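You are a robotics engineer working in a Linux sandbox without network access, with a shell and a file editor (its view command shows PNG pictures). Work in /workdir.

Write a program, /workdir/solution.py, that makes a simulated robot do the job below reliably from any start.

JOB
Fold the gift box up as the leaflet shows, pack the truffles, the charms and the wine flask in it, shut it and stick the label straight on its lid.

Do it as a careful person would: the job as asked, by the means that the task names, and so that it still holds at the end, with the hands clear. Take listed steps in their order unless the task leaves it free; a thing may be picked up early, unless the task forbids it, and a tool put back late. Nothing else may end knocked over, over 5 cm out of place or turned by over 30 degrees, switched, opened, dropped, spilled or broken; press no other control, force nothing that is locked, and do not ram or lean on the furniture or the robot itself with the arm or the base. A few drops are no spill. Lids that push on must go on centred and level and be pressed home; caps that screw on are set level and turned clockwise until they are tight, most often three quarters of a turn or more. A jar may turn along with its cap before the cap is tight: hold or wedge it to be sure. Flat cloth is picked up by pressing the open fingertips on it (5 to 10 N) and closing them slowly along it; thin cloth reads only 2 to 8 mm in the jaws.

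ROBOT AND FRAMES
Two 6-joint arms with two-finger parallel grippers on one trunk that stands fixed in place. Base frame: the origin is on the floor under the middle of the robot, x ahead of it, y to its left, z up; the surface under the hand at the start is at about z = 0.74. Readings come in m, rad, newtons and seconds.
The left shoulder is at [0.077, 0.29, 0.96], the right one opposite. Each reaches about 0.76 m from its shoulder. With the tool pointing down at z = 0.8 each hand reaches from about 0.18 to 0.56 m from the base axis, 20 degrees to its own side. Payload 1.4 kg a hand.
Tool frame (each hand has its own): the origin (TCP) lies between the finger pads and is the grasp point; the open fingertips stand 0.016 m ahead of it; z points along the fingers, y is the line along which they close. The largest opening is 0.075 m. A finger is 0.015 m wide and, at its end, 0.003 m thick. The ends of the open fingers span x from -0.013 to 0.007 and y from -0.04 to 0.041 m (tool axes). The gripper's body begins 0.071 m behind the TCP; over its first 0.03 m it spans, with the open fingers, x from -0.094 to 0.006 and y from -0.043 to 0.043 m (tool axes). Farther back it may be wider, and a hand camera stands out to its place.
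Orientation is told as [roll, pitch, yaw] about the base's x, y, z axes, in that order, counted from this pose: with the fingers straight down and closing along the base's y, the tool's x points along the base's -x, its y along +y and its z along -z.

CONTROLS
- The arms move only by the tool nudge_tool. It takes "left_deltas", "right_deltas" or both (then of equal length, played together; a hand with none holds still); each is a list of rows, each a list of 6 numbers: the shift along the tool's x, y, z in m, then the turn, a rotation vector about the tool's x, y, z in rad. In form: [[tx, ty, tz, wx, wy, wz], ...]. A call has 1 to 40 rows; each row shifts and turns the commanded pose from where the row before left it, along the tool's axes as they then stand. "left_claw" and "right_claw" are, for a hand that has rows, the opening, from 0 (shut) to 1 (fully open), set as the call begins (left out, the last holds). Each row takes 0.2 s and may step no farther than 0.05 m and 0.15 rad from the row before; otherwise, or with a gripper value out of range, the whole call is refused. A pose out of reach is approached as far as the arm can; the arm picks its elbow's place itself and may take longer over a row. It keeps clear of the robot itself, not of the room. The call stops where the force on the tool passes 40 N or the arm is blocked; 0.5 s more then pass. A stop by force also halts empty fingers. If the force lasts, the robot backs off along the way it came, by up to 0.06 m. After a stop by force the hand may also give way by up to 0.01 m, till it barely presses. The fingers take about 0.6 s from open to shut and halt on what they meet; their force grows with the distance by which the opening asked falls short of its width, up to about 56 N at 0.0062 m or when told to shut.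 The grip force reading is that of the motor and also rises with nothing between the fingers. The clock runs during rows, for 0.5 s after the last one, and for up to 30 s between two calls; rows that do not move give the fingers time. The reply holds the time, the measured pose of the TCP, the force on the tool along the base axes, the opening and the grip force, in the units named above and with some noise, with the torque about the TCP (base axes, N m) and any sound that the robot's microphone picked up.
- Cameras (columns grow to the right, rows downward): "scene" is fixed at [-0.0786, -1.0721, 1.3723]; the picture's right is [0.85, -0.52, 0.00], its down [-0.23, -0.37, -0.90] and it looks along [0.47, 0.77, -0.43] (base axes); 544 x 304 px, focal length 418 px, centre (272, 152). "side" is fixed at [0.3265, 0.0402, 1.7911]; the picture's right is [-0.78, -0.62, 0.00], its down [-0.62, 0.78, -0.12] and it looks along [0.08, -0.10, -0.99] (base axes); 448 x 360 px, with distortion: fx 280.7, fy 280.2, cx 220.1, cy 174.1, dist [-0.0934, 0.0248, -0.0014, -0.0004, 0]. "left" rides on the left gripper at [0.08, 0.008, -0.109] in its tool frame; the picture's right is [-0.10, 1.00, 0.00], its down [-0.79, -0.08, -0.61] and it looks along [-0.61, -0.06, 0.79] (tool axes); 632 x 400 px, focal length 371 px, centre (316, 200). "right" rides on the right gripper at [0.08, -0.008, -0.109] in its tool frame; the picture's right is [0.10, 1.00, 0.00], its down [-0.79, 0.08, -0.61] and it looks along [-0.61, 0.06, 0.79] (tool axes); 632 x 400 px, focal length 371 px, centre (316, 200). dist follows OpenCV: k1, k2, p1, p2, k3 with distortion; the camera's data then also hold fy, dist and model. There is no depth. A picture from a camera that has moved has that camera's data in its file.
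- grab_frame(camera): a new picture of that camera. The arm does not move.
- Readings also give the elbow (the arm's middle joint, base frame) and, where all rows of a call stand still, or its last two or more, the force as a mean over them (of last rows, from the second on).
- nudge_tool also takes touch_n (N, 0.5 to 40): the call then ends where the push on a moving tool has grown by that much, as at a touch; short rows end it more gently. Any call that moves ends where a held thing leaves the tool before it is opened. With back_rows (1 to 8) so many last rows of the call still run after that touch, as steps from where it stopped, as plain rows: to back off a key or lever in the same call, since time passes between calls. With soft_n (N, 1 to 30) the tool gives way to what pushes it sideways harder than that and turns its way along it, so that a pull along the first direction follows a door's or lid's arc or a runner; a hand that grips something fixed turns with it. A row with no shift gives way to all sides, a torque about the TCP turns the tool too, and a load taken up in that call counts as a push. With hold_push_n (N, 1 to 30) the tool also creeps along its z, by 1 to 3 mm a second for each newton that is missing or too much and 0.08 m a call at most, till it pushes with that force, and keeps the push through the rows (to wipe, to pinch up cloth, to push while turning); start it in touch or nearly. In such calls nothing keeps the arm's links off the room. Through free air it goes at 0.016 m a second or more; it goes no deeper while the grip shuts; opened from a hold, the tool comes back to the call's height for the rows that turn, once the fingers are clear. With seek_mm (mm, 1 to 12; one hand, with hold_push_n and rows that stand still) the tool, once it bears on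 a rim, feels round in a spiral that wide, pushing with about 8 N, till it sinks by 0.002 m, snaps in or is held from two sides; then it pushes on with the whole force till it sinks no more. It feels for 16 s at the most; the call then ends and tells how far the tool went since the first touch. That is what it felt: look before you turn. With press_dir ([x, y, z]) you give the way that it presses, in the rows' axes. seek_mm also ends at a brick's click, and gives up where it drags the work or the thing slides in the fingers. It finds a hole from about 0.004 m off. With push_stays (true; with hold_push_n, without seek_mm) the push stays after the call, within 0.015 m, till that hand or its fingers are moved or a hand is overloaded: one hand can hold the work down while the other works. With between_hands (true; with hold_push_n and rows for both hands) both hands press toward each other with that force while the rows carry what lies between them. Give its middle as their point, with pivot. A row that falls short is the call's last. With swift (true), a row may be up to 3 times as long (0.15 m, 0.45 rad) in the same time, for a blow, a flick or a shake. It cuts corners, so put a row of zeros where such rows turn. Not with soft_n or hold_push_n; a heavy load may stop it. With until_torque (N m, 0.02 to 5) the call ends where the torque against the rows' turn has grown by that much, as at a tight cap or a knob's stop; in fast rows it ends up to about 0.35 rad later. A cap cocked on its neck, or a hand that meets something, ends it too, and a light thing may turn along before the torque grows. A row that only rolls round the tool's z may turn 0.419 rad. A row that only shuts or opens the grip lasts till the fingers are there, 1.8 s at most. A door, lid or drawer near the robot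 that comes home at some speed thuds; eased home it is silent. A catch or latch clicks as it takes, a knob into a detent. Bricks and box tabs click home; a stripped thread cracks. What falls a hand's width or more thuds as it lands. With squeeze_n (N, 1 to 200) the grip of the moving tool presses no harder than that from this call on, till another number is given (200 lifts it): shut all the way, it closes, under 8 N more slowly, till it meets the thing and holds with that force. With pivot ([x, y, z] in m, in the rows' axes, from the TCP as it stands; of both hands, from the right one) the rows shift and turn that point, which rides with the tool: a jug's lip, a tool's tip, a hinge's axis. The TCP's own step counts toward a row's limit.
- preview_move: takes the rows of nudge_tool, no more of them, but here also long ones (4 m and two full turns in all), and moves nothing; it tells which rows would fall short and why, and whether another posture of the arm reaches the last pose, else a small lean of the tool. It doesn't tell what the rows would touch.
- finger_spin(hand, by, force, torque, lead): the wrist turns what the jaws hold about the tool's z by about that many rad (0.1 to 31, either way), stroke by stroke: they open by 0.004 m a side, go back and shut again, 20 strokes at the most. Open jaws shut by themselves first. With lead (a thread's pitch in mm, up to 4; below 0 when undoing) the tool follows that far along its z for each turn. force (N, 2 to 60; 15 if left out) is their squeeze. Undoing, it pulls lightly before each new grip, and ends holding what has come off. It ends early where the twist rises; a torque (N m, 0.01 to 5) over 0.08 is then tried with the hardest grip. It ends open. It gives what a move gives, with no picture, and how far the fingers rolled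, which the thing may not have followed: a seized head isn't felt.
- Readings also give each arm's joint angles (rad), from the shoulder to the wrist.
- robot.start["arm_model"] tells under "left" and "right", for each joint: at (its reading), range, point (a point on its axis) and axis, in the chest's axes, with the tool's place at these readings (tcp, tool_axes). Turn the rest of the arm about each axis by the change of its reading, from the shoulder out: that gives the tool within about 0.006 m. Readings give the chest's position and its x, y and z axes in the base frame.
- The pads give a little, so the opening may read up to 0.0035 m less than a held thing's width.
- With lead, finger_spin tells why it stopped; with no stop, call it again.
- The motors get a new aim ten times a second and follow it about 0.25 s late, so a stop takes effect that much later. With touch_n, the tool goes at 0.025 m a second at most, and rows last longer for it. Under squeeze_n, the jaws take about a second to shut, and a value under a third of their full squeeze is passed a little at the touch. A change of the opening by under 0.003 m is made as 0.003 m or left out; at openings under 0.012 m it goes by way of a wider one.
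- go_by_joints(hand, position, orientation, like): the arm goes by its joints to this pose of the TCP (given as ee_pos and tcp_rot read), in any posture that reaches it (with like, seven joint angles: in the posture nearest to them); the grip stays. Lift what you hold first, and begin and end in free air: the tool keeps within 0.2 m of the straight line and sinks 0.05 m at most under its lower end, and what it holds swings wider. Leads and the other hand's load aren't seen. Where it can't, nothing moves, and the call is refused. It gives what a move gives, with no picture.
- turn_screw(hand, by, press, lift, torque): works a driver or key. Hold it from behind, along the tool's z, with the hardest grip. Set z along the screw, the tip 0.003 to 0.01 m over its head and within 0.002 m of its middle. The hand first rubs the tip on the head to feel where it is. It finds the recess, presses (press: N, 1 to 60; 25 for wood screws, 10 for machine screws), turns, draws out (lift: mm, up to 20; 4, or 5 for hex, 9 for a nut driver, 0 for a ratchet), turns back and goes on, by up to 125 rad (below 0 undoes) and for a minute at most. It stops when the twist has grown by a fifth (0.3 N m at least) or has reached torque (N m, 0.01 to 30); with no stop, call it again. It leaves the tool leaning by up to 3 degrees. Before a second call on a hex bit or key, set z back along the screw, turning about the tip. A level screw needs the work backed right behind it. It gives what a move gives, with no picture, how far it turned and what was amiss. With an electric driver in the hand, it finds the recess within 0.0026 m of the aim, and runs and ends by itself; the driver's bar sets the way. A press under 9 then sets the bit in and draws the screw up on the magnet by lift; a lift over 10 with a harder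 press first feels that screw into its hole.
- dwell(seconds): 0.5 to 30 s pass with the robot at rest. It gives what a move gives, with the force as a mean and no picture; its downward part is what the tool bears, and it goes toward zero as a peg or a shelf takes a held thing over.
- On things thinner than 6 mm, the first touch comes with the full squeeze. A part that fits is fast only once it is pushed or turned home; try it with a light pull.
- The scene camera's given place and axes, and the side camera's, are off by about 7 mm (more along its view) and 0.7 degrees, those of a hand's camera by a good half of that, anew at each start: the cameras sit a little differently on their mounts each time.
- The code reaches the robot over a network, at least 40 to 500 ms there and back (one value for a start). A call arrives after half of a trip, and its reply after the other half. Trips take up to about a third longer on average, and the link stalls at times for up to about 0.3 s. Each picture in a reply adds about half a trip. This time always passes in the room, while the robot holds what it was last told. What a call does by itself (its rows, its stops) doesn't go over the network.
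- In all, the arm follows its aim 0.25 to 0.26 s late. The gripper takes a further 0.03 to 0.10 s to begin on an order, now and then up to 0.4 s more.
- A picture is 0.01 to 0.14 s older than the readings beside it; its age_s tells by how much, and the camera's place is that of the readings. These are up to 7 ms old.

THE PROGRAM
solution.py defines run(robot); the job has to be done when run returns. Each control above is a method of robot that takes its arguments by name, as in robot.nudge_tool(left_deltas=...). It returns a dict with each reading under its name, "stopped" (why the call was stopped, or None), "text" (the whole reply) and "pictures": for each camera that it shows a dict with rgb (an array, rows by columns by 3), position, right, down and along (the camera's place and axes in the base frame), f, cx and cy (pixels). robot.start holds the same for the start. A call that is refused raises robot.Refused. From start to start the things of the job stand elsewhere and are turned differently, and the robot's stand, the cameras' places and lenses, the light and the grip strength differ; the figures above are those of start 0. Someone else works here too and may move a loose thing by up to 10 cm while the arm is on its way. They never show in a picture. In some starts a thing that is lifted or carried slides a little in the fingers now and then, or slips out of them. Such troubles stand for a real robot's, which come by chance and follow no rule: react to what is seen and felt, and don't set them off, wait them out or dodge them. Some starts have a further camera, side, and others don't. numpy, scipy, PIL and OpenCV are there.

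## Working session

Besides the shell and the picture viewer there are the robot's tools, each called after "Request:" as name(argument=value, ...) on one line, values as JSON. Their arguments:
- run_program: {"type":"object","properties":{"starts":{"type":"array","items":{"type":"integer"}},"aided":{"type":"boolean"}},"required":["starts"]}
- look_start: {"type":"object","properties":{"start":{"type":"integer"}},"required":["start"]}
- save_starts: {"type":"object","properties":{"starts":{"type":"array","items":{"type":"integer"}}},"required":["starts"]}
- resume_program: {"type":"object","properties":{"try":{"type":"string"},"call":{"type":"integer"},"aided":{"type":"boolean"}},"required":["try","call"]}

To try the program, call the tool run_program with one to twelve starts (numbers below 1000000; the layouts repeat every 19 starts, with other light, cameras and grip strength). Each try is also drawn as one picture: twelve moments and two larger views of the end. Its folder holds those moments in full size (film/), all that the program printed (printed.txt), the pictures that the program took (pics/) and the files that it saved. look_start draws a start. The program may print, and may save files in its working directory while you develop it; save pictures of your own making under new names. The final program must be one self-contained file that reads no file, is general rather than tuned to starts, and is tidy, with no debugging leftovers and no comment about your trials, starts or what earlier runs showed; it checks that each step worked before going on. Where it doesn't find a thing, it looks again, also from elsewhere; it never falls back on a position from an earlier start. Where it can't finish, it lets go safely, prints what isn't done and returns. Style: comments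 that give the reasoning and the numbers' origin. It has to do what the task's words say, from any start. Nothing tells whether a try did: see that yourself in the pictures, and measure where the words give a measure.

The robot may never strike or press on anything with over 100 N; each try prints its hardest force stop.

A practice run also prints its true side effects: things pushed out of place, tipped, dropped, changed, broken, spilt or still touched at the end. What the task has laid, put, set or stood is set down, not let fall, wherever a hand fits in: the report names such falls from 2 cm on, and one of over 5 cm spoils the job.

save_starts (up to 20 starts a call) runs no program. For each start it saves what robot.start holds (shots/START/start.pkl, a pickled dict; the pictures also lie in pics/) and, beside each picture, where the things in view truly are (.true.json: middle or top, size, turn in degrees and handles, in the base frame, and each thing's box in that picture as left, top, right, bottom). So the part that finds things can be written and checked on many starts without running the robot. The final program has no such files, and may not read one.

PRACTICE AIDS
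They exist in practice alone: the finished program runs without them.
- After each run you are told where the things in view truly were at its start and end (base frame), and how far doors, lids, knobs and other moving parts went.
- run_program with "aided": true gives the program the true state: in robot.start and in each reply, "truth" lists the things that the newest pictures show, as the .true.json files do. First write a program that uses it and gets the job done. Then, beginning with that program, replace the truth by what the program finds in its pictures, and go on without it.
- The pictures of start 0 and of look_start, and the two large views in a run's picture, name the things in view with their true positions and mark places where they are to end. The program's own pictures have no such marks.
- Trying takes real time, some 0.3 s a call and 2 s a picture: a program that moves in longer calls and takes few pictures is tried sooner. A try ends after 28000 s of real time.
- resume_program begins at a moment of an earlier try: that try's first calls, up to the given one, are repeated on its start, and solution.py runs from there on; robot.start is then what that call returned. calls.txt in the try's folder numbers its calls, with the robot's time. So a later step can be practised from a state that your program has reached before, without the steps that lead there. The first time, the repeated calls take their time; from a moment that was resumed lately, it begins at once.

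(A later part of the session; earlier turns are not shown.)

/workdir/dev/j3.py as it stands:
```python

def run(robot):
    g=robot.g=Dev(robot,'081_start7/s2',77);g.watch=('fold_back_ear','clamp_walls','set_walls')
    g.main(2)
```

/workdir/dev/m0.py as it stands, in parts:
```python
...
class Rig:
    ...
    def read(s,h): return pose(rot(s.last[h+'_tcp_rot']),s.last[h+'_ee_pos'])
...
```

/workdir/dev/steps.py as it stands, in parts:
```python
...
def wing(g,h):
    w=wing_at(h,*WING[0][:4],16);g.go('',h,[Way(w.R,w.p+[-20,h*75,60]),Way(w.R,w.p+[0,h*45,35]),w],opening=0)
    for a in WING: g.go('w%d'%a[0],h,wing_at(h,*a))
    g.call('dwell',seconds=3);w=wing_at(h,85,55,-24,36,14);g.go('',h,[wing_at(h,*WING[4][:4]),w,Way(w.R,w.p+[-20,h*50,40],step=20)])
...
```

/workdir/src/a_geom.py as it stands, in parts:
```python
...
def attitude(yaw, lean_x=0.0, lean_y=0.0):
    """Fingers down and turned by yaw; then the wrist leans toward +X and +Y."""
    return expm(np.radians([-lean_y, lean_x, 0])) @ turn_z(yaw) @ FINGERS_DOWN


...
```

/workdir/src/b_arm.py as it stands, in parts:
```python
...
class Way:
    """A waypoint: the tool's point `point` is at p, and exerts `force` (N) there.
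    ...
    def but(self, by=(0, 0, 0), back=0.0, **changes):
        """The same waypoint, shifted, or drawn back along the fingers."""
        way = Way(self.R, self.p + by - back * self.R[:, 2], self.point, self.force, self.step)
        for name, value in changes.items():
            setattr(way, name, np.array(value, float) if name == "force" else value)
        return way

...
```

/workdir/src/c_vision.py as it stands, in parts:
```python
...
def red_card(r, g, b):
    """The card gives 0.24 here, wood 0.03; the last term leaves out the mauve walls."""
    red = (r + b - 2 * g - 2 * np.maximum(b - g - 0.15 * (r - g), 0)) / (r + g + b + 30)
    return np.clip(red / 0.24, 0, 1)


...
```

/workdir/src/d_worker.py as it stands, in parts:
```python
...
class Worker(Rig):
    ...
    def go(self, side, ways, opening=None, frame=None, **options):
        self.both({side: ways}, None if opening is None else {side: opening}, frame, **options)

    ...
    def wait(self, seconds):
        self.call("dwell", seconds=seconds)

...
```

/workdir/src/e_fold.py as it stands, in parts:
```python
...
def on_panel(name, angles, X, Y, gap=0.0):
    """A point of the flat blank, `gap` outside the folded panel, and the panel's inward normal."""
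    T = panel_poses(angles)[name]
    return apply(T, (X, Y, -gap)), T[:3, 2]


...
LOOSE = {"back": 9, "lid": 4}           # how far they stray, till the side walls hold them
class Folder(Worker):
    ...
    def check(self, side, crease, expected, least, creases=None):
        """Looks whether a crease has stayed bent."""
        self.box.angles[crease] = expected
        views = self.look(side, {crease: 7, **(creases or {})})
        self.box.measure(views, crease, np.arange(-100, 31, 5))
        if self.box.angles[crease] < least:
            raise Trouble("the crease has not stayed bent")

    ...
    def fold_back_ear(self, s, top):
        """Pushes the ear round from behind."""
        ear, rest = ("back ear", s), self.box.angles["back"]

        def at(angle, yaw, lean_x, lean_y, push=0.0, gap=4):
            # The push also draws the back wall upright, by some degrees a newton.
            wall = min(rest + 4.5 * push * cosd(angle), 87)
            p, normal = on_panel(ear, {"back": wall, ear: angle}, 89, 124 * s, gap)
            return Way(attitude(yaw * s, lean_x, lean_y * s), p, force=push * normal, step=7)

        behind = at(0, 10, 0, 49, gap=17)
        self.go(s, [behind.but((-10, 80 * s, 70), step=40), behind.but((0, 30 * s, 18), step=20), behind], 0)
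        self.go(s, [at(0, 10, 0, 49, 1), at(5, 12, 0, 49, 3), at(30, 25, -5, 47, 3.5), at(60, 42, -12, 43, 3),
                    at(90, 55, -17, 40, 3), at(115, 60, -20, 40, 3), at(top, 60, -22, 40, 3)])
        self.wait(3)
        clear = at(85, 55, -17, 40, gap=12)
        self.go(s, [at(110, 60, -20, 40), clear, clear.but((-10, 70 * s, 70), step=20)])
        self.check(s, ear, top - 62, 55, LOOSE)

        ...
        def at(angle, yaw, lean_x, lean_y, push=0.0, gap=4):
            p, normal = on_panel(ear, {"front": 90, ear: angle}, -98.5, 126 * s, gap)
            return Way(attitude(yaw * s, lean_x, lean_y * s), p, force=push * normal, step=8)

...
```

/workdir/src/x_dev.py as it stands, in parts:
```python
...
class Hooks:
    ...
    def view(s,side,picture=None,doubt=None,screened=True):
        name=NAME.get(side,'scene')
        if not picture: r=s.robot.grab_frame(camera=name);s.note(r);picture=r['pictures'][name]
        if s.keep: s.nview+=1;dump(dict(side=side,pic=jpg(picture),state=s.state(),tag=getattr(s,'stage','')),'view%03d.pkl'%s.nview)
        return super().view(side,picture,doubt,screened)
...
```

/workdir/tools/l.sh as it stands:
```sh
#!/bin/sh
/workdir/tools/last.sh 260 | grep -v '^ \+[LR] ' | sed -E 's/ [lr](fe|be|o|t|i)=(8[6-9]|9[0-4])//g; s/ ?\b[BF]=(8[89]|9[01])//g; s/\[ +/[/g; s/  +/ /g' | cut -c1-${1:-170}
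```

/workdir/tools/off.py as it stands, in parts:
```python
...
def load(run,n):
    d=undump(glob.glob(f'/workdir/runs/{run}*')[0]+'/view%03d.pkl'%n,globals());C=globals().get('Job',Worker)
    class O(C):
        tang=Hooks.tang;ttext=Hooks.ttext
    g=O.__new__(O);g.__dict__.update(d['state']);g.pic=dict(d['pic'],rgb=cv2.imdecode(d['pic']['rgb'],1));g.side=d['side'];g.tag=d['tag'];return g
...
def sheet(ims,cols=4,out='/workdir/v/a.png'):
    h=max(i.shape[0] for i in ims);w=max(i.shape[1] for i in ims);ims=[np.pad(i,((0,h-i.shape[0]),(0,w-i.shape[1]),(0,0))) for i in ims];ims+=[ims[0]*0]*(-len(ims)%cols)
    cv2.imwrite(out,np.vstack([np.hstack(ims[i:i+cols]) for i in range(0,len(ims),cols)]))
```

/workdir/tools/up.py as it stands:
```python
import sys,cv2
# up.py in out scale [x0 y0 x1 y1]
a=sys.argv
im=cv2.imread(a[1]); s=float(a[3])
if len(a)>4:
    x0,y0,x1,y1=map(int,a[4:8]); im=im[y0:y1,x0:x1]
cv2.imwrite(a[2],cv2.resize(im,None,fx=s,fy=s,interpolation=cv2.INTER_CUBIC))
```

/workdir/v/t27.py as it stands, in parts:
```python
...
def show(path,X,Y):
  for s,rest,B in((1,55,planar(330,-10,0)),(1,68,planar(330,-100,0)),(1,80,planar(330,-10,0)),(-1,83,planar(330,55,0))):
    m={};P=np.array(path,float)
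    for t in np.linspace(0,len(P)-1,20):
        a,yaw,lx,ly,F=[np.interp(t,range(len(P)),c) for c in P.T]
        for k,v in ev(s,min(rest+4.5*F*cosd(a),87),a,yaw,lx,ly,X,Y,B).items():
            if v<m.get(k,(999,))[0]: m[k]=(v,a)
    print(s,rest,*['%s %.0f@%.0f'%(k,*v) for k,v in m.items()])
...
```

```bash
cd /workdir; python3 - <<'E'
p='src/e_fold.py';s=open(p).read()
old=s[s.index("            p, normal = on_panel(ear, {\"back\": wall, ear: angle}, 89, 124 * s, gap)"):s.index("        self.check(s, ear, top - 62, 55, LOOSE)")]
new='''            p, normal = on_panel(ear, {"back": wall, ear: angle}, 87, 126 * s, gap)
            return Way(attitude(yaw * s, lean_x, lean_y * s), p, force=push * normal, step=7)

        # The hand lies low, so that its body passes under the lid's wing.
        behind = at(0, 10, 0, 57, gap=17)
        self.go(s, [behind.but((-10, 80 * s, 70), step=40), behind.but((0, 30 * s, 16), step=20), behind], 0)
        self.go(s, [at(0, 10, 0, 57, 1), at(5, 12, -3, 57, 3), at(30, 25, -12, 54, 3.5), at(60, 42, -21, 47, 3),
                    at(90, 55, -26, 40, 3), at(115, 60, -28, 38, 3), at(top, 60, -29, 37, 3)])
        self.wait(3)
        clear = at(85, 55, -26, 40, gap=12)
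        self.go(s, [at(110, 60, -28, 38), clear, clear.but((-10, 70 * s, 70), step=20)])
'''
s=s.replace(old,new);open(p,'w').write(s)
E
cat > v/t28.py <<'E'
import sys;sys.path.insert(0,'/workdir/v');sys.path.insert(0,'/workdir/tools')
from t27 import *
show([(0,10,0,57,1),(5,12,-3,57,3),(30,25,-12,54,3.5),(60,42,-21,47,3),(90,55,-26,40,3),(115,60,-28,38,3),(138,60,-29,37,3)],87,126)
E
tools/mk.sh dev/j3.py; python3 v/t28.py; cat tools/off.py | head -30; cat tools/last.sh; cat tools/lk.py
```

```text
1 55 wingL 19@0 lid 41@138 back 24@138 backEL 0@2 frontEL 35@116 tab 10@0 j 28@138
1 68 wingL 19@2 lid 39@138 back 23@138 backEL 0@0 frontEL 25@108 tab 14@0 j 17@138
1 80 wingL 16@138 lid 38@138 back 23@138 backEL 0@2 frontEL 15@108 tab 16@0 j 25@101
-1 83 wingR 15@138 lid 38@138 back 23@138 backER 0@0 frontER 13@116 tab 15@0 j 21@138
"""offline access to saved views: from off import *"""
import sys,os,glob,json,time
os.makedirs('/tmp/fake',exist_ok=True);os.chdir('/tmp/fake')
exec(''.join(open(f).read() for f in sorted(glob.glob('/workdir/src/[a-x]_*.py'))));os.chdir('/workdir')
def load(run,n):
    d=undump(glob.glob(f'/workdir/runs/{run}*')[0]+'/view%03d.pkl'%n,globals());C=globals().get('Job',Worker)
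    class O(C):
        tang=Hooks.tang;ttext=Hooks.ttext
    g=O.__new__(O);g.__dict__.update(d['state']);g.pic=dict(d['pic'],rgb=cv2.imdecode(d['pic']['rgb'],1));g.side=d['side'];g.tag=d['tag'];return g
def overlay(v,things,text='',sc=.6,reach=3):
    im=np.clip(v.rgb,0,255).astype('u1')[...,::-1].copy();im[v.hidden>0]//=2;im=cv2.resize(im,None,fx=sc,fy=sc,interpolation=cv2.INTER_AREA if sc<1 else cv2.INTER_CUBIC)
    for t in things:
        _,P,n,e,ok=t.edges(v,reach)
        for u,o in zip(((v.project(P)+.5)*sc).astype(int),ok):
            if 0<=u[0]<im.shape[1] and 0<=u[1]<im.shape[0]: im[u[1]:u[1]+2,u[0]:u[0]+2]=(0,255,0) if o else(255,255,0)
    cv2.putText(im,text,(3,14),0,.45,(0,0,0),3);cv2.putText(im,text,(3,14),0,.45,(0,255,255),1);return im
def sheet(ims,cols=4,out='/workdir/v/a.png'):
    h=max(i.shape[0] for i in ims);w=max(i.shape[1] for i in ims);ims=[np.pad(i,((0,h-i.shape[0]),(0,w-i.shape[1]),(0,0))) for i in ims];ims+=[ims[0]*0]*(-len(ims)%cols)
    cv2.imwrite(out,np.vstack([np.hstack(ims[i:i+cols]) for i in range(0,len(ims),cols)]))
#!/bin/sh
cd /workdir; d=$(ls -d runs/*|tail -1); echo $d; cut -c1-${1:-200} $d/dbg.txt; grep -v '^truly' $d/printed.txt 2>/dev/null | tail -5
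"""lk.py run n... : hand+scene views n,n+1 with the believed state (before the fit) or, with T, the truth"""
import sys;sys.path.insert(0,'/workdir/tools')
from off import *
ims=[];T='T' in sys.argv
for n in [int(a) for a in sys.argv[2:] if a!='T']:
    for k in(0,1):
        g=load(sys.argv[1],n+k);v=g.view(g.side,g.pic)
        if T: g.box.frame=tframe(g.truth['gift box']);g.box.angles=g.tang()
        if k:
            c=v.project(g.box.frame[:3,3]+(0,0,50)).astype(int);im=overlay(v,[g.box],'',2);x,y=np.clip(2*c-(170,130),0,None);im=im[y:y+260,x:x+340]
        else: im=overlay(v,[g.box],'%d %s'%(n,g.ttext().split('box')[0]),.65)
        ims.append(im)
sheet([np.hstack([np.pad(i,((0,260-i.shape[0]),(0,0),(0,0))) for i in ims[k:k+2]]) for k in range(0,len(ims),2)],2)
```

Request:
resume_program(try="081_start7", call=77, aided=true)

```text
start 7: the program ran to its end; ended at 321 s after 70 calls; force stops 0; side effects: gift box lid is still touched; picture: runs/083_start7/film.png
truly, at the start (base frame, m): gift box middle [0.383, 0.024, 0.741], turned -70.0 degrees; truffles middle [0.388, 0.352, 0.753], turned 74.0 degrees; gift box inside top [0.387, 0.026, 0.743], turned -70.0 degrees; charms middle [0.47, 0.328, 0.753], turned 74.0 degrees; wine flask middle [0.307, 0.376, 0.755], turned 164.0 degrees; label middle [0.395, -0.358, 0.815], turned -105.0 degrees; gift box left inner wall middle [0.313, 0.218, 0.741], turned to 0.0 degrees (shut 90.0, open 0.0); gift box left wall top middle [0.326, 0.182, 0.741], turned to 0.0 degrees (shut 90.0, open 0.0); gift box left outer wall middle [0.339, 0.146, 0.741], turned to -0.0 degrees (shut 90.0, open 0.0); gift box front wall middle [0.297, -0.007, 0.741], turned to 0.0 degrees (shut 90.0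, open 0.0); gift box right front ear middle [0.338, -0.115, 0.741], turned to -0.0 degrees (shut 90.0, open 0.0); gift box left back ear middle [0.429, 0.164, 0.741], turned to 0.0 degrees (shut 90.0, open 0.0); gift box left front ear middle [0.259, 0.101, 0.741], turned to -0.0 degrees (shut 90.0, open 0.0); gift tray middle [0.388, 0.352, 0.746], turned 74.0 degrees; gift box right outer wall middle [0.428, -0.097, 0.741], turned to -0.0 degrees (shut 90.0, open 0.0); gift box left lid wing middle [0.517, 0.189, 0.741], turned to 0.0 degrees (shut 90.0, open 0.0)
truly, at the end (base frame, m): gift box middle [0.358, -0.017, 0.741], turned -97.0 degrees; truffles middle [0.388, 0.352, 0.753], turned 74.0 degrees; gift box inside top [0.362, -0.017, 0.743], turned -97.0 degrees; charms middle [0.47, 0.328, 0.753], turned 74.0 degrees; wine flask middle [0.307, 0.376, 0.755], turned 164.0 degrees; label middle [0.395, -0.358, 0.815], turned -105.0 degrees; gift box left front ear middle [0.314, 0.085, 0.784], turned to 78.0 degrees (shut 90.0, open 0.0); gift box right back ear middle [0.401, -0.138, 0.776], turned to 1.4 degrees (shut 90.0, open 0.0); gift box right lid wing middle [0.407, -0.132, 0.867], turned to 0.3 degrees (shut 90.0, open 0.0); gift box right outer wall middle [0.342, -0.145, 0.742], turned to 0.0 degrees (shut 90.0, open 0.0); gift box right front ear middle [0.29, -0.102, 0.784], turned to 82.1 degrees (shut 90.0, open 0.0); gift box left outer wall middle [0.374, 0.111, 0.744], turned to 4.3 degrees (shut 90.0, open 0.0); gift box left back ear middle [0.419, 0.089, 0.776], turned to 27.1 degrees (shut 90.0, open 0.0); gift box front wall middle [0.281, -0.007, 0.77], turned to 53.5 degrees (shut 90.0, open 0.0); gift box back wall middle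 [0.416, -0.024, 0.777], turned to 87.1 degrees (shut 90.0, open 0.0); gift box lid middle [0.421, -0.025, 0.867], turned to -0.4 degrees (shut 90.0, open 0.0)
truly, parts that move: gift box left inner wall turns from 90 (shut) to 0 (open) degrees: 0 at the start, -0.5 to 6.4 on the way, 0.4 at the end; gift box left wall top turns from 90 (shut) to 0 (open) degrees: 0 at the start, 0 to 40.6 on the way, 36 at the end; gift box left outer wall turns from 90 (shut) to 0 (open) degrees: -0 at the start, -0 to 10.4 on the way, 4.3 at the end; gift box front wall turns from 90 (shut) to 0 (open) degrees: 0 at the start, 0 to 92.2 on the way, 53.5 at the end; gift box right front ear turns from 90 (shut) to 0 (open) degrees: -0 at the start, -0 to 143.2 on the way, 82.1 at the end; gift box left back ear turns from 90 (shut) to 0 (open) degrees: 0 at the start, 0 to 53.4 on the way, 27.1 at the end; gift box left front ear turns from 90 (shut) to 0 (open) degrees: -0 at the start, -0 to 137.4 on the way, 78 at the end; gift box right outer wall turns from 90 (shut) to 0 (open) degrees: -0 at the start, -0 to 2.4 on the way, 0 at the end
STOP folding the left side wall stopped in row 11 (left hand): the arm was blocked (forearm on something outside); the commanded pose is now the measured one
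```

```bash
cd /workdir; tools/l.sh 200
```

```text
runs/083_start7
162 c77 carry R | B=65 L=6 box(331 -13 y0 t0)
 look L v30 q0.99 e(-1.1 0.1 y-0.8) B+3 L-9 sh [-2.0 3.6 0.4]
 c82 L [84 126 23]>[84 125 23] F[-1 0 1] w0 | B=65 L=6 box(331 -13 y0 t0)
 c83 L [49 67 42]>[68 78 41] F[1 10 4] w0 | B=93 L=6 lbe=53 box(336 -20 y-4 t0)
 c85 L [25 176 112]>[25 176 110] F[0 -1 -2] w0 | B=93 L=6 lbe=28 box(328 -16 y0 t0)
 c86 L [-30 150 145]>[-30 149 145] F[1 -1 -1] w75 | B=78 L=6 lbe=28 box(329 -16 y0 t0)
 look L v32 q0.94 e(1.1 2.4 y-0.9) lbe+48 B+4 L-11 sh [0.6 2.2 -1.3]
189 c81 fold_back_ear L | B=78 L=6 lbe=28 box(329 -16 y0 t0)
 look L v34 q0.94 e(-0.1 2.2 y-0.5) lbe+48 L-9 sh [0.3 3.8 -2.4]
207 c88 fold_front_ear L | B=77 L=6 lbe=28 lfe=78 box(332 -17 y-2 t0)
 look L v36 q0.90 e(-0.4 4.2 y-1.1) li+4 lt-33 lo+12 lbe+48 L-8 sh [-0.3 2.2 -3.1]
232 c95 raise_flap L | B=57 L=6 lbe=28 lfe=78 lo=7 lt=36 box(334 -20 y-1 t0)
SAVED s3 call 104 t=232
237 c104 carry R | B=58 L=6 lbe=28 lfe=78 lo=7 lt=36 box(341 -5 y4 t0)
 look L v38 q0.87 e(-1.7 1.6 y-1.1) li+4 lt-33 lo+11 lbe+48 L-7 sh [-1.9 2.5 -1.8]
 look R v40 q0.95 e(-2.9 2.5 y-0.1) li+4 lt-33 lo+12 lbe+48 L-8 sh [-2.6 -0.5 3.8]
 look R v42 q0.97 e(-3.2 1.0 y0.2) li+4 lt-33 lo+12 lbe+48 L-8 sh [0.3 1.0 1.5]
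271 c116 fold_front_ear R | B=60 L=6 lbe=28 lfe=78 lo=6 lt=36 rfe=82 box(346 -2 y4 t0)
 c124 R [86 -112 190]>[84 -110 190] F[-4 0 1] w75 | B=60 lbe=28 lfe=78 lo=6 lt=36 rfe=82 box(346 -2 y4 t0)
 c125 R [-22 -97 62]>[-24 -98 60] F[3 -1 16] w75 | B=93 lbe=27 lfe=78 lt=36 rfe=83 box(346 -2 y4 t0)
 c126 L [-56 56 45]>[-56 56 45] F[1 1 1] w2 | B=93 lbe=27 lfe=78 lt=36 rfe=83 box(346 -2 y4 t0)
 c127 L [-56 83 95]>[-56 83 94] F[0 0 -2] w27 | F=92 lbe=27 lfe=78 lt=36 rfe=83 box(345 -2 y4 t0)
287 c123 clamp_walls | F=92 lbe=27 lfe=78 lt=36 rfe=83 box(345 -2 y4 t0)
 c128 L [-30 150 145]>[-30 150 145] F[-1 0 -1] w75 | F=92 lbe=27 lfe=78 lt=36 rfe=83 box(345 -2 y4 t0)
 look L v44 q0.97 e(-2.8 -1.0 y0.2) li+4 lt-33 lo+14 F+3 rfe-3 lbe+49 sh [0.5 4.3 -0.8]
 c131 R [-19 -97 67]>[-22 -99 59] F[4 1 11] w75 | F=92 lbe=27 lfe=78 lt=36 rfe=82 box(345 -2 y4 t0)
 c132 L [-30 150 145]>[-29 150 146] F[0 0 0] w75 | F=92 lbe=27 lfe=78 lt=36 rfe=82 box(345 -2 y4 t0)
 look L v46 q0.93 e(-3.0 -3.5 y0.1) li+4 lt-33 lo+14 F+5 lbe+49 B-3 sh [1.5 5.8 2.7]
 c135 R [-17 -97 72]>[-22 -100 59] F[1 1 10] w75 | F=92 lbe=27 lfe=78 lt=36 rfe=81 box(345 -3 y4 t1)
 c136 L [-30 150 145]>[-29 150 146] F[0 0 0] w75 | F=92 lbe=27 lfe=78 lt=36 rfe=80 box(345 -3 y4 t1)
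 look L v48 q0.93 e(-3.0 -3.4 y0.1) li+4 lt-33 lo+15 F+5 lbe+49 B-3 sh [1.8 6.0 1.6]
 c139 R [-15 -97 77]>[-22 -101 60] F[1 1 8] w75 | F=92 lbe=27 lfe=78 lt=36 rfe=79 box(345 -3 y4 t1)
 c140 L [-30 150 145]>[-30 149 145] F[0 0 -1] w75 | F=92 lbe=27 lfe=78 lt=36 rfe=79 box(345 -3 y4 t1)
 look L v50 q0.93 e(-2.9 -3.8 y0.1) li+4 lt-33 lo+16 F+5 lbe+49 B-3 sh [1.7 5.8 -0.0]
 c143 R [-13 -97 82]>[-22 -103 60] F[0 0 6] w75 | F=92 lbe=27 lfe=78 lt=36 rfe=78 box(345 -3 y4 t2)
306 c127 set_walls | F=92 lbe=27 lfe=78 lt=36 rfe=78 box(345 -3 y4 t2)
 !! the left forearm leant on something, up to 40 N hardest press of base, trunk or arm so far: 39 N stopped in row 11 (left hand): the arm was blocked (forearm on something outside); the commanded po
321 c143 roll_wall L TROUBLE stopped in row 11 (left hand): the arm was blocked (forearm on something outside); the commanded pose is now the measured one | B=87 F=54 lbe=27 lfe=78 lo=4 lt=36 rfe=82 b
STOP folding the left side wall stopped in row 11 (left hand): the arm was blocked (forearm on something outside); the commanded pose is now the measured one
STOP folding the left side wall stopped in row 11 (left hand): the arm was blocked (forearm on something outside); the commanded pose is now the measured one
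```

View /workdir/runs/083_start7/film.png

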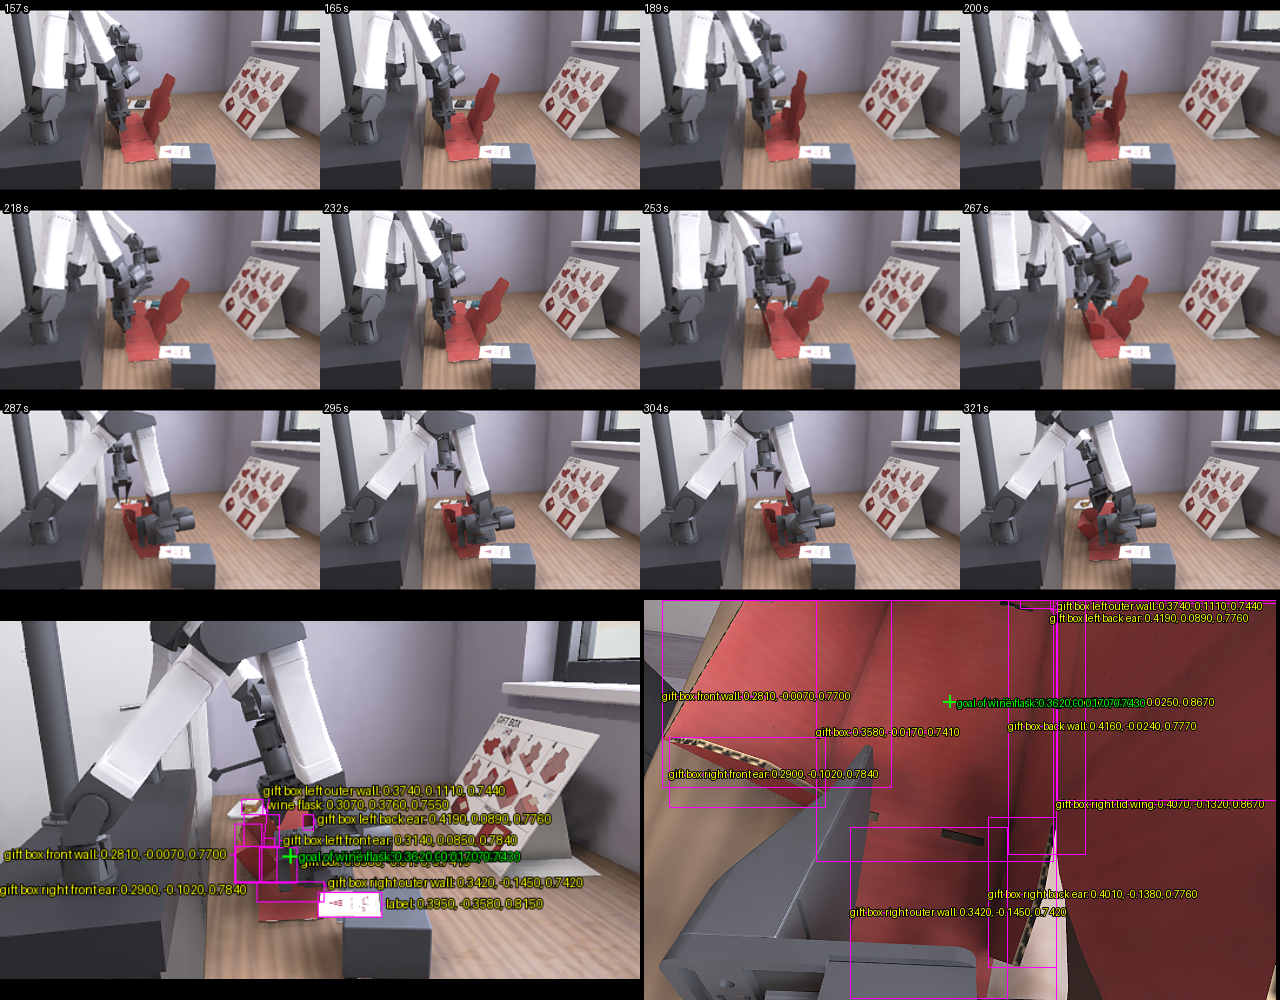

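```bash
cd /workdir; grep -n "^def " dev/steps.py | tr '\n' ' '; sed -n '/^def back_ear/,/^def front_ear/p' dev/steps.py; grep -h "lbe" runs/040*/dbg.txt | head -14 | cut -c1-190; python3 tools/lk.py 083 32 36 T
```

```text
3:def lift_front(g,s,N=9,F=21): 24:def grasp(s,lam): return expm([0,np.radians(lam),0])@attitude(-90*s,0,s*30) 25:def carry(g,s,B): 29:def flip(g,s,top=143,dw=6): 43:def over_front(g,s,Y=48): 46:def back_ear(g,h,top=138,locked=False): 54:def front_ear(g,h,top=144): 61:def hold(s,th=0,F=10,Y=62,side=0): 64:def side_raise(g,h,X=-15,top=78,second=False): 76:def hold2(h,F=8,dz=0): return Way(attitude(-90*h,0,h*28),(-56.5,h*56,45+dz),force=(0,0,-F),step=15) 77:def handover(g,h): 83:def double(g,s,F=16): 89:def side_roll2(g,h,X=-36,lx=-7): 99:def lock(g,h,X=-24): 106:def wall_hold(h,F=6,dz=0,X=-24): return Way(attitude(0,-7,0),(X,h*90,10+dz),force=(0,0,-F),step=15,rest=2) 107:def dhold(s,z,F,X=-22,fx=-4,Y=97,step=3): return Way(attitude(90*s,0,s*63),(X,s*Y,z),(-13.7,s*39,6.8),(fx,0,-F),step) 108:def seat(g,h): 113:def wing_grip(s,ph,lam=50,back=0,F=0,u=192,v=120,lid=0): 116:def wing_at(h,ph,yaw,lx,ly,gap=4,F=0): 119:def tuck_at(h,t,lx,gap=4,F=0): 122:def unhold(g,h): 124:def thing(g,n): 129:def pack(g): 140:def wing_hold(g,s,ph0,ph): 143:def wing_leave(g,s,ph): 145:def wing(g,h): 149:def tuck(g,h): 153:def park(g,s): g.go('',s,Way(attitude(-s*45,0,s*15),(-30,s*230,170))) 155:def lid_back(g,h,top=-66): 161:def seat(g,h,F=18): 165:def wing_at(h,ph,yaw,lx,ly,gap=4,F=0): 167:def hold3(h,F=8,dz=0): return Way(attitude(-90*h,0,h*38),(-57,h*42,48+dz),force=(0,0,-F),step=15) 168:def take_front(g,h,F=14): 172:def leave_front(g,h): 174:def tuck_grip(h,lid,t,back=0,F=0,r=30): 177:def tuck2(g,h,lid=-76,t=124): 183:def tuck_side(h,lid,t,back=0,F=0,r=30,tau=25): 186:def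 vgrip(h,lid,t,a,r,tau=58,Y=25,F=0,back=0,w=None,far=False): 191:def wall_hold(h,F=6,dz=0,X=-28): return Way(attitude(0,-9,0),(X,h*90,10+dz),force=(0,0,-F),step=15,rest=2) 192:def tuck_top(h,lid,t,back=0,F=0,r=28,tau=68,Y=40): 195:def near_tip(h,lid,t,w,lean=0,r=45,gap=0,F=0,Y=25,out=22): 198:def hold3(h,F=8,dz=0): return Way(attitude(-90*h,0,h*42),(-57,h*46,48+dz),force=(0,0,-F),step=15) 199:def rehold(g,h,F=8): 202:def unhold(g,h): 204:def pack(g): 215:def twist(g,h,lid=-42,t=94): 221:def seat(g,h,F=18): 225:def rehold(g,h,F=8,far=True): 228:def park(g,s): g.go('',s,Way(attitude(-s*45,0,s*15),(310,s*330,170+TABLE_Z)).within(inv(g.B))) 229:def rehold(g,h,F=8,far=True): 232:def far_tip(h,lid,w,lean,a=40,F=0,Y=25,gap=0): 235:def shut(g,h): 246:def shut(g,h): 258:def label_att(psi,pitch,side): def back_ear(g,h,top=138,locked=False):
    def at(ph,wall,yaw,lx,ly,gap=4,F=0,r=26):
        T=panel_poses({'back':87 if locked else wall,('back ear',h):ph})['back ear',h];return Way(attitude(h*yaw,lx,h*ly),apply(T,(56.5+r,h*128,-gap)),force=F*T[:3,2],step=8)
    w=at(0,55,10,0,49,16)
    g.go('',h,[Way(w.R,w.p+[0,h*70,70]),w],opening=0)
    for a in((0,70,10,0,49,4,1),(0,90,10,0,49,4,2),(30,90,25,-5,47,4,3),(60,90,42,-12,43,4,2),(90,90,55,-17,40,4,2),(115,88,60,-20,40,4,2),(top,84,60,-22,40,4,2)): g.go('be%d'%a[0] if a[0] in(90,top) else None,h,at(*a))
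    g.call('dwell',seconds=4)
    w=at(90,85,55,-17,40,12);g.go('',h,[w,Way(w.R,w.p+[-10,h*70,70],step=20)]);g.snap()
def front_ear(g,h,top=144):
be0 L [ 67.6 129.2  22.8] F[-2  1  2] w0 F=90 box(317 6 742 y0 t0) lbe=10
be0 L [ 56.7 129.2  25.7] F[ 3  1 -2] w0 B=70 F=90 box(317 6 742 y1 t0) lbe=15
be30 L [ 35.5 124.0  28.1] F[ 2  1 -2] w0 B=73 F=89 box(317 6 742 y1 t0) lbe=40
be60 L [ 22.9 111.3  28.2] F[ 2  1 -2] w0 B=72 F=89 box(317 6 741 y1 t0) lbe=63
be90 L [17.0 92.8 29.6] F[-1  2  2] w0 B=64 F=89 box(317 6 741 y1 t0) lbe=90
be115 L [22.3 76.5 31.9] F[0 1 1] w0 B=61 F=89 box(317 6 741 y1 t0) lbe=110
be130 L [28.5 68.1 32.6] F[ 0  1 -2] w0 B=59 F=89 box(317 6 741 y1 t0) lbe=122
 L [  9.6 173.2 100.2] F[ 0  0 -3] w0 F=89 box(317 6 741 y1 t0) lbe=62
 L [-73.9 126.5  43.8] F[ 0 -1  2] w0 B=59 F=89 box(317 6 741 y1 t0) lbe=62
fe0 L [-57.6 126.0  44.2] F[-5  3  2] w0 B=59 F=89 box(317 6 741 y1 t0) lbe=62 lfe=17
fe22 L [-42.3 122.0  46.2] F[-3  1  0] w0 B=59 F=89 box(318 5 741 y0 t0) lbe=62 lfe=38
fe45 L [-30.7 112.9  47.3] F[-3  1  1] w0 B=59 F=89 box(318 5 741 y0 t0) lbe=62 lfe=60
fe68 L [-24.6 103.9  46.2] F[-3  1  3] w0 B=59 F=89 box(318 5 741 y0 t0) lbe=62 lfe=77
fe90 L [-23.0  91.3  45.6] F[-2  3  0] w0 B=59 F=89 box(318 5 741 y0 t0) lbe=62 lfe=93
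```

View /workdir/v/a.png

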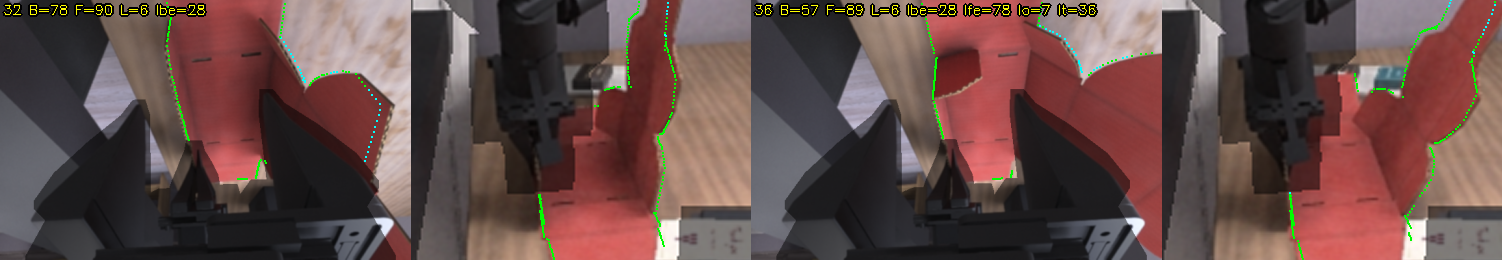

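```bash
cd /workdir; cat > v/t29.py <<'E'
import sys;sys.path.insert(0,'/workdir/tools')
from off import *
ims=[]
for n in (32,36,42):
    g=load('083',n);v=g.view(g.side,g.pic);im=np.asarray(g.pic['rgb'])[:220,140:560,::-1]
    r=red_card(*np.moveaxis(v.rgb,2,0))[:220,140:560];ims.append(np.vstack([im,np.dstack([r*255]*3).astype('u1')]))
sheet(ims,3)
E
python3 v/t29.py
```

```text
(no output)
```

View /workdir/v/a.png

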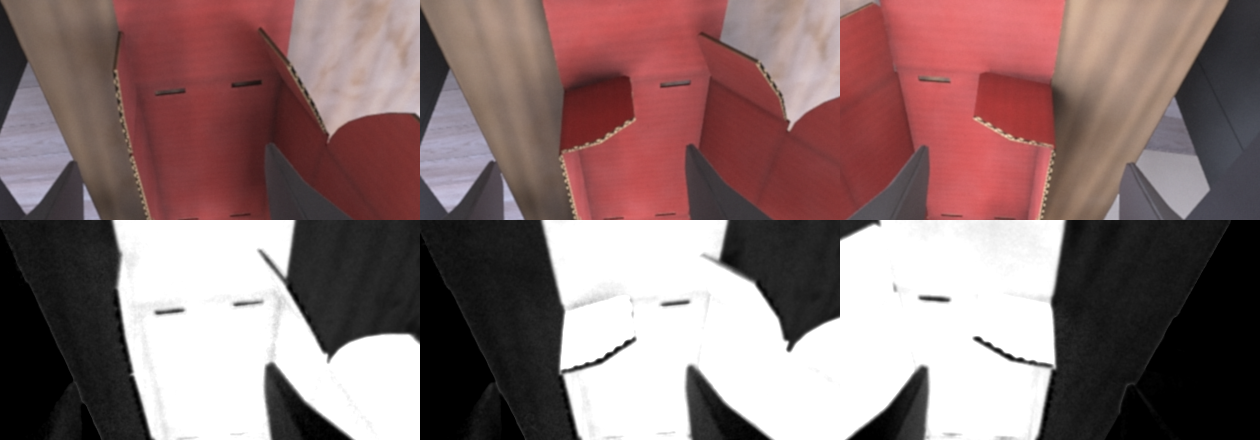

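```bash
cd /workdir; sed -n '/^def double/,/^def seat/p' dev/steps.py | head -30; for r in 055 056; do echo == $r; cut -c1-170 runs/${r}*/dbg.txt | head -16; done; ls runs/083_start7/film; ls -t dev | head -30 | tr '\n' ' '
```

```text
def double(g,s,F=16):
    R=attitude(90*s,0,s*63);pt=(-13.7,s*39,6.8)
    def at(X,z,Y=97,f=(0,0,0),step=15,rest=0): return Way(R,(X,s*Y,z),pt,f,step,rest)
    g.go('',s,[at(20,190,150,step=40),at(58,190,112,step=40)],opening=75)
    g.go('in',s,[at(55,130,110),at(42,74,100)]);g.go('push',s,[at(0,72),at(-22,72,f=(-1.5,0,0),step=8)])
    g.go('land',s,[at(-22,62,f=(-2,0,-3),step=3),at(-22,62,f=(-4,0,-F),step=3,rest=2)])
def side_roll2(g,h,X=-36,lx=-7):
    def up(th,r,ly,F=0): return Way(attitude(0,lx,h*ly),(X,h*(93.4+r*cosd(th)+5*sind(th)),1.5+r*sind(th)-5*cosd(th)),force=F*np.array([0,-h*sind(th),cosd(th)]),step=12)
    g.go('',h,[up(45,200,40),up(20,170,40),up(22,128,40)],opening=0)
    g.go('o',h,[up(*a) for a in((45,126,40,1),(60,124,36,1.5),(75,122,28,1.5),(90,120,22,2))])
    w=75;tip=(0,-h*(w/2+1.5),16)
    def at(ps,r,ly,F=0,pt=tip):
        n=np.array([0,-h*sind(ps),cosd(ps)]);return Way(attitude(0,lx,h*ly),np.array([X,h*(90+r*cosd(ps)),72+r*sind(ps)])-3*n,pt,F*n,step=10)
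    a=at(100,50,20,2);g.go('sh',h,[Way(a.R,a.p+[0,h*2,0],tip)]);g.go('open',h,[Way(a.R,a.p,tip,rest=2)],opening=w)
    for a in((110,45,20,3),(130,42,18,3),(150,42,15,3),(170,42,12,3),(190,48,8,3),(210,54,4,3)): g.go('i%d'%a[0],h,at(*a))

def lock(g,h,X=-24):
    R=attitude(0,-7,0)
    for wd in(55,40,25): g.go('p%d'%wd,h,[Way(R,(X,h*(min(95-wd/2,90)),38),rest=1)],opening=wd)
    g.go('sq',h,[Way(R,(X,h*88,38),rest=3)],opening=0)
    g.go('sq',h,[Way(R,(X,h*90,38),rest=3)],opening=0,squeeze_n=18)
    g.go('dn',h,[Way(R,(X,h*90,10),force=(0,0,-20),step=4,rest=1)])
    g.go('hold',h,[wall_hold(h,0)],opening=0,squeeze_n=200)
def wall_hold(h,F=6,dz=0,X=-24): return Way(attitude(0,-7,0),(X,h*90,10+dz),force=(0,0,-F),step=15,rest=2)
def dhold(s,z,F,X=-22,fx=-4,Y=97,step=3): return Way(attitude(90*s,0,s*63),(X,s*Y,z),(-13.7,s*39,6.8),(fx,0,-F),step)
def seat(g,h):
== 055
sq L [-25.9  86.0  38.6] F[-3  1  2] w8 B=83 F=82 box(343 19 742 y-4 t0) lfe=90 li=109 lo=90 lt=71 rfe=86
sq L [-25.0  88.1  37.9] F[ 0 -3  1] w9 B=83 F=82 box(344 21 742 y-4 t0) lfe=90 li=109 lo=90 lt=71 rfe=84
dn28 L [-26.0  88.1  35.6] F[-1  0 21] w9 B=83 F=82 box(344 21 742 y-4 t0) lfe=90 li=107 lo=90 lt=73 rfe=84
dn18 L [-25.7  88.1  25.5] F[-1  0 23] w9 B=83 F=82 box(344 20 742 y-5 t0) lfe=90 li=102 lo=90 lt=79 rfe=83
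   !! heard: click, click
dn8 L [-25.6  87.7  16.1] F[ 0  0 22] w9 B=83 F=82 box(344 20 742 y-5 t0) lfe=90 li=100 lo=90 lt=80 rfe=82
dn-3 L [-25.2  87.3   4.7] F[-1  0 22] w9 B=83 F=83 box(344 20 742 y-5 t0) lfe=90 li=100 lo=90 lt=81 rfe=81
op L [-25.2  92.0   7.6] F[ 1  0 -1] w30 B=85 F=86 box(344 21 742 y-7 t1) lfe=90 li=99 lo=90 lt=81 rfe=79
up L [-25.0  93.0  94.2] F[ 0  1 -2] w30 B=87 box(349 24 741 y-10 t0) lfe=90 li=99 lo=90 lt=81 rfe=79
SAVED s10 call 137
 L [-1.0 87.1 81.1] F[1 0 1] w50 B=87 box(352 24 741 y-12 t0) lfe=90 li=99 lo=90 lt=81 rfe=79
F3 L [-1.8 87.3 78.2] F[ 0 -1 11] w50 B=87 box(352 24 741 y-12 t0) lfe=90 li=99 lo=90 lt=81 rfe=79
      80.7 98.6
F8 L [-2.2 86.8 76.7] F[ 0 -1 14] w50 B=88 box(352 24 741 y-12 t0) lfe=90 li=92 lo=90 lt=88 rfe=79
      87.8 92.5
F14 L [-3.1 86.9 75.5] F[ 1  0 22] w50 B=88 box(352 24 742 y-12 t0) lfe=90 li=90 lo=90 lt=91 rfe=79
== 056
p55 L [-25.9  67.3  38.4] F[-2  2  1] w55 B=82 F=82 box(339 24 741 y-4 t0) lfe=89 li=49 lo=88 lt=83 rfe=86
p40 L [-24.4  72.6  37.4] F[-1 -1  1] w40 B=82 F=82 box(340 21 741 y-4 t0) lfe=89 li=61 lo=88 lt=82 rfe=86
p25 L [-25.0  81.0  37.1] F[ 2 -1  1] w25 B=82 F=82 box(339 22 742 y-4 t0) lfe=89 li=76 lo=89 lt=82 rfe=86
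sq L [-25.2  86.5  37.9] F[-1  0  0] w8 B=82 F=82 box(340 21 742 y-3 t0) lfe=90 li=110 lo=90 lt=70 rfe=86
sq L [-24.9  88.4  37.9] F[1 0 0] w9 B=82 F=82 box(341 22 742 y-3 t0) lfe=90 li=110 lo=90 lt=70 rfe=86
dn L [-24.6  87.9   8.1] F[-2 -2 22] w9 B=82 F=82 box(341 21 742 y-3 t1) lfe=90 li=105 lo=90 lt=76 rfe=85
hold L [-23.9  87.9  10.2] F[ 1 -1 -1] w8 B=82 F=82 box(341 23 742 y-3 t0) lfe=90 li=104 lo=90 lt=76 rfe=85
leave R [  19.5 -159.7  159.5] F[ 0  1 -1] w75 B=82 F=82 L=-4 box(341 23 742 y-4 t0) lfe=90 li=104 lo=90 lt=76 rfe=85
carry L [-25.1  91.5   8.8] F[-4  0 10] w8 B=82 F=82 L=-5 box(323 92 742 y0 t0) lbe=90 lfe=90 li=104 lo=90 lt=76 rfe=85
SAVED s10 call 139
 R [  75.0 -129.0   26.9] F[-2 -1  2] w0 B=82 F=82 box(323 92 742 y0 t0) lfe=90 li=104 lo=90 lt=76
be90 R [ 19.2 -93.7  29.9] F[ 1 -1 -3] w0 B=82 F=82 box(322 92 742 y-1 t0) lfe=90 li=104 lo=90 lt=76 rbe=96 rfe=85
be146 R [ 35.7 -61.4  30.3] F[-2 -3  2] w0 B=82 F=82 box(322 92 741 y-1 t0) lfe=90 li=104 lo=90 lt=76 rbe=157 rfe=85
 R [  10.6 -173.3   98.1] F[ 2  2 -1] w0 B=82 F=82 box(322 92 741 y-1 t0) lfe=90 li=104 lo=90 lt=76 rbe=91
SAVED s11 call 150
tilt L [-26.0  92.9  10.7] F[ 0  1 -2] w8 R [ -14.5 -255.5   90.2] F[ 1  0 -1] w65 B=82 F=82 L=-5 box(325 96 750 y-1 t4) lfe=90 li=104 lo=90 lt=76
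00_157s.png
01_165s.png
02_189s.png
03_200s.png
04_218s.png
05_232s.png
06_253s.png
07_267s.png
08_287s.png
09_295s.png
10_304s.png
11_321s.png
j3.py j2.py j1.py h2.py h1.py g7.py steps.py g6.py g5.py g4.py g3.py g1.py g2.py f5.py f6.py f4.py f3.py f2.py f1.py e8.py e9.py m2.py e7.py e6.py e5.py m1.py m0.py e4.py __pycache__ e3.py 
```

```bash
cd /workdir; for r in 048 049 050 051 052 053 054; do echo == $r; grep -E "^(in|push|land|d[0-9]|z[0-9]|hold|adj|set|ease| R|F[0-9])" runs/${r}*/dbg.txt | cut -c1-130 | head -7; done; cat dev/g3.py | head -30; python3 tools/up.py runs/083_start7/film/11_321s.png v/a.png 1.5 2>&1 | tail -1
```

```text
== 048
 R [ -55.8 -148.4  118.6] F[2 2 0] w24 B=70 F=90 box(343 -5 742 y-1 t0) lbe=72 lfe=71 li=4 lo=6 lt=16
 R [ -72.3 -125.0   44.1] F[ 0 -1  1] w0 F=90 box(343 -5 741 y-1 t0) lbe=72 lfe=71 lo=6 lt=16
 R [ -21.1 -155.7  121.8] F[ 0  1 -2] w0 F=89 box(348 -3 741 y1 t0) lbe=72 lfe=71 li=4 lo=6 lt=16 rfe=83
 R [  45.0 -171.1   91.7] F[-1 -9 29] w75 B=71 F=89 box(348 -3 741 y0 t0) lbe=72 lfe=71 li=4 lo=6 lt=16
in R [ 40.5 -96.6  73.0] F[ 1 -1 -1] w75 B=71 F=89 box(348 -3 741 y0 t0) lbe=72 lfe=71 lo=6 lt=16
push R [-20.9 -96.2  70.3] F[ 2 -1 -2] w75 B=86 F=89 box(348 -3 741 y0 t0) lbe=72 lfe=71 lo=6 rfe=83
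land R [-21.6 -99.1  52.1] F[ 3  1 16] w74 B=86 F=90 box(348 -4 741 y0 t0) lbe=72 lfe=71 lo=6 rfe=82
== 049
in R [-126.7  -47.4    0.3] F[-12   0   3] w41 L [-10.0  -1.5  -5.0] F[ 7  2 27] w0 box(383 24 741 y20 t0)
in2 R [-125.4  -48.8    2.3] F[-5  1  2] w41 L [-8.6 -2.9 -3.1] F[ 7  4 24] w0 F=8 box(383 24 741 y20 t0)
hold L [112.8  87.3  -2.4] F[ 2  0 24] w0 F=82 box(306 2 742 y1 t1)
hold R [-60.2 -62.3  27.7] F[-3  1 10] w2 B=65 F=90 box(313 5 742 y2 t0)
 R [ -54.9 -162.7  118.1] F[ 1  2 -1] w24 B=68 F=90 box(343 23 742 y0 t0) lbe=75 lfe=85 lo=35
 R [ -72.3 -125.9   44.1] F[ 0 -1  1] w0 F=90 box(343 23 741 y0 t0) lbe=75 lfe=84 lo=35
 R [ -21.6 -155.3  121.8] F[ 1  2 -1] w0 B=68 F=89 box(347 25 741 y2 t0) lbe=75 lfe=84 lo=35 rfe=86
== 050
z62 F10 R [-25.6 -99.7  54.1] F[ 3 -1  8] w74 B=87 F=90 box(344 25 742 y1 t0) rfe=86
z62 F5 R [-28.5 -98.5  56.7] F[1 0 1] w75 B=86 F=86 box(341 25 741 y0 t0) rfe=86
F10 L [-38.6  86.4  22.4] F[-2  0 20] w8 F=82 box(339 20 743 y-1 t1) lbe=90 lfe=90 li=110 lo=90 lt=70 rfe=86
F20 L [-40.9  88.6  20.0] F[-3 -3 28] w8 F=82 box(339 20 743 y-1 t1) lbe=90 lfe=90 li=109 lo=90 lt=71 rfe=86
== 051
== 052
== 053
== 054
def main(robot):
    g=Dev(robot,'039_start7/s3',54);s=-1;g.rebox()
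    over_front(g,s);g.snap();g.rebox()
    back_ear(g,1);g.rebox();front_ear(g,1);g.save('s4')
```

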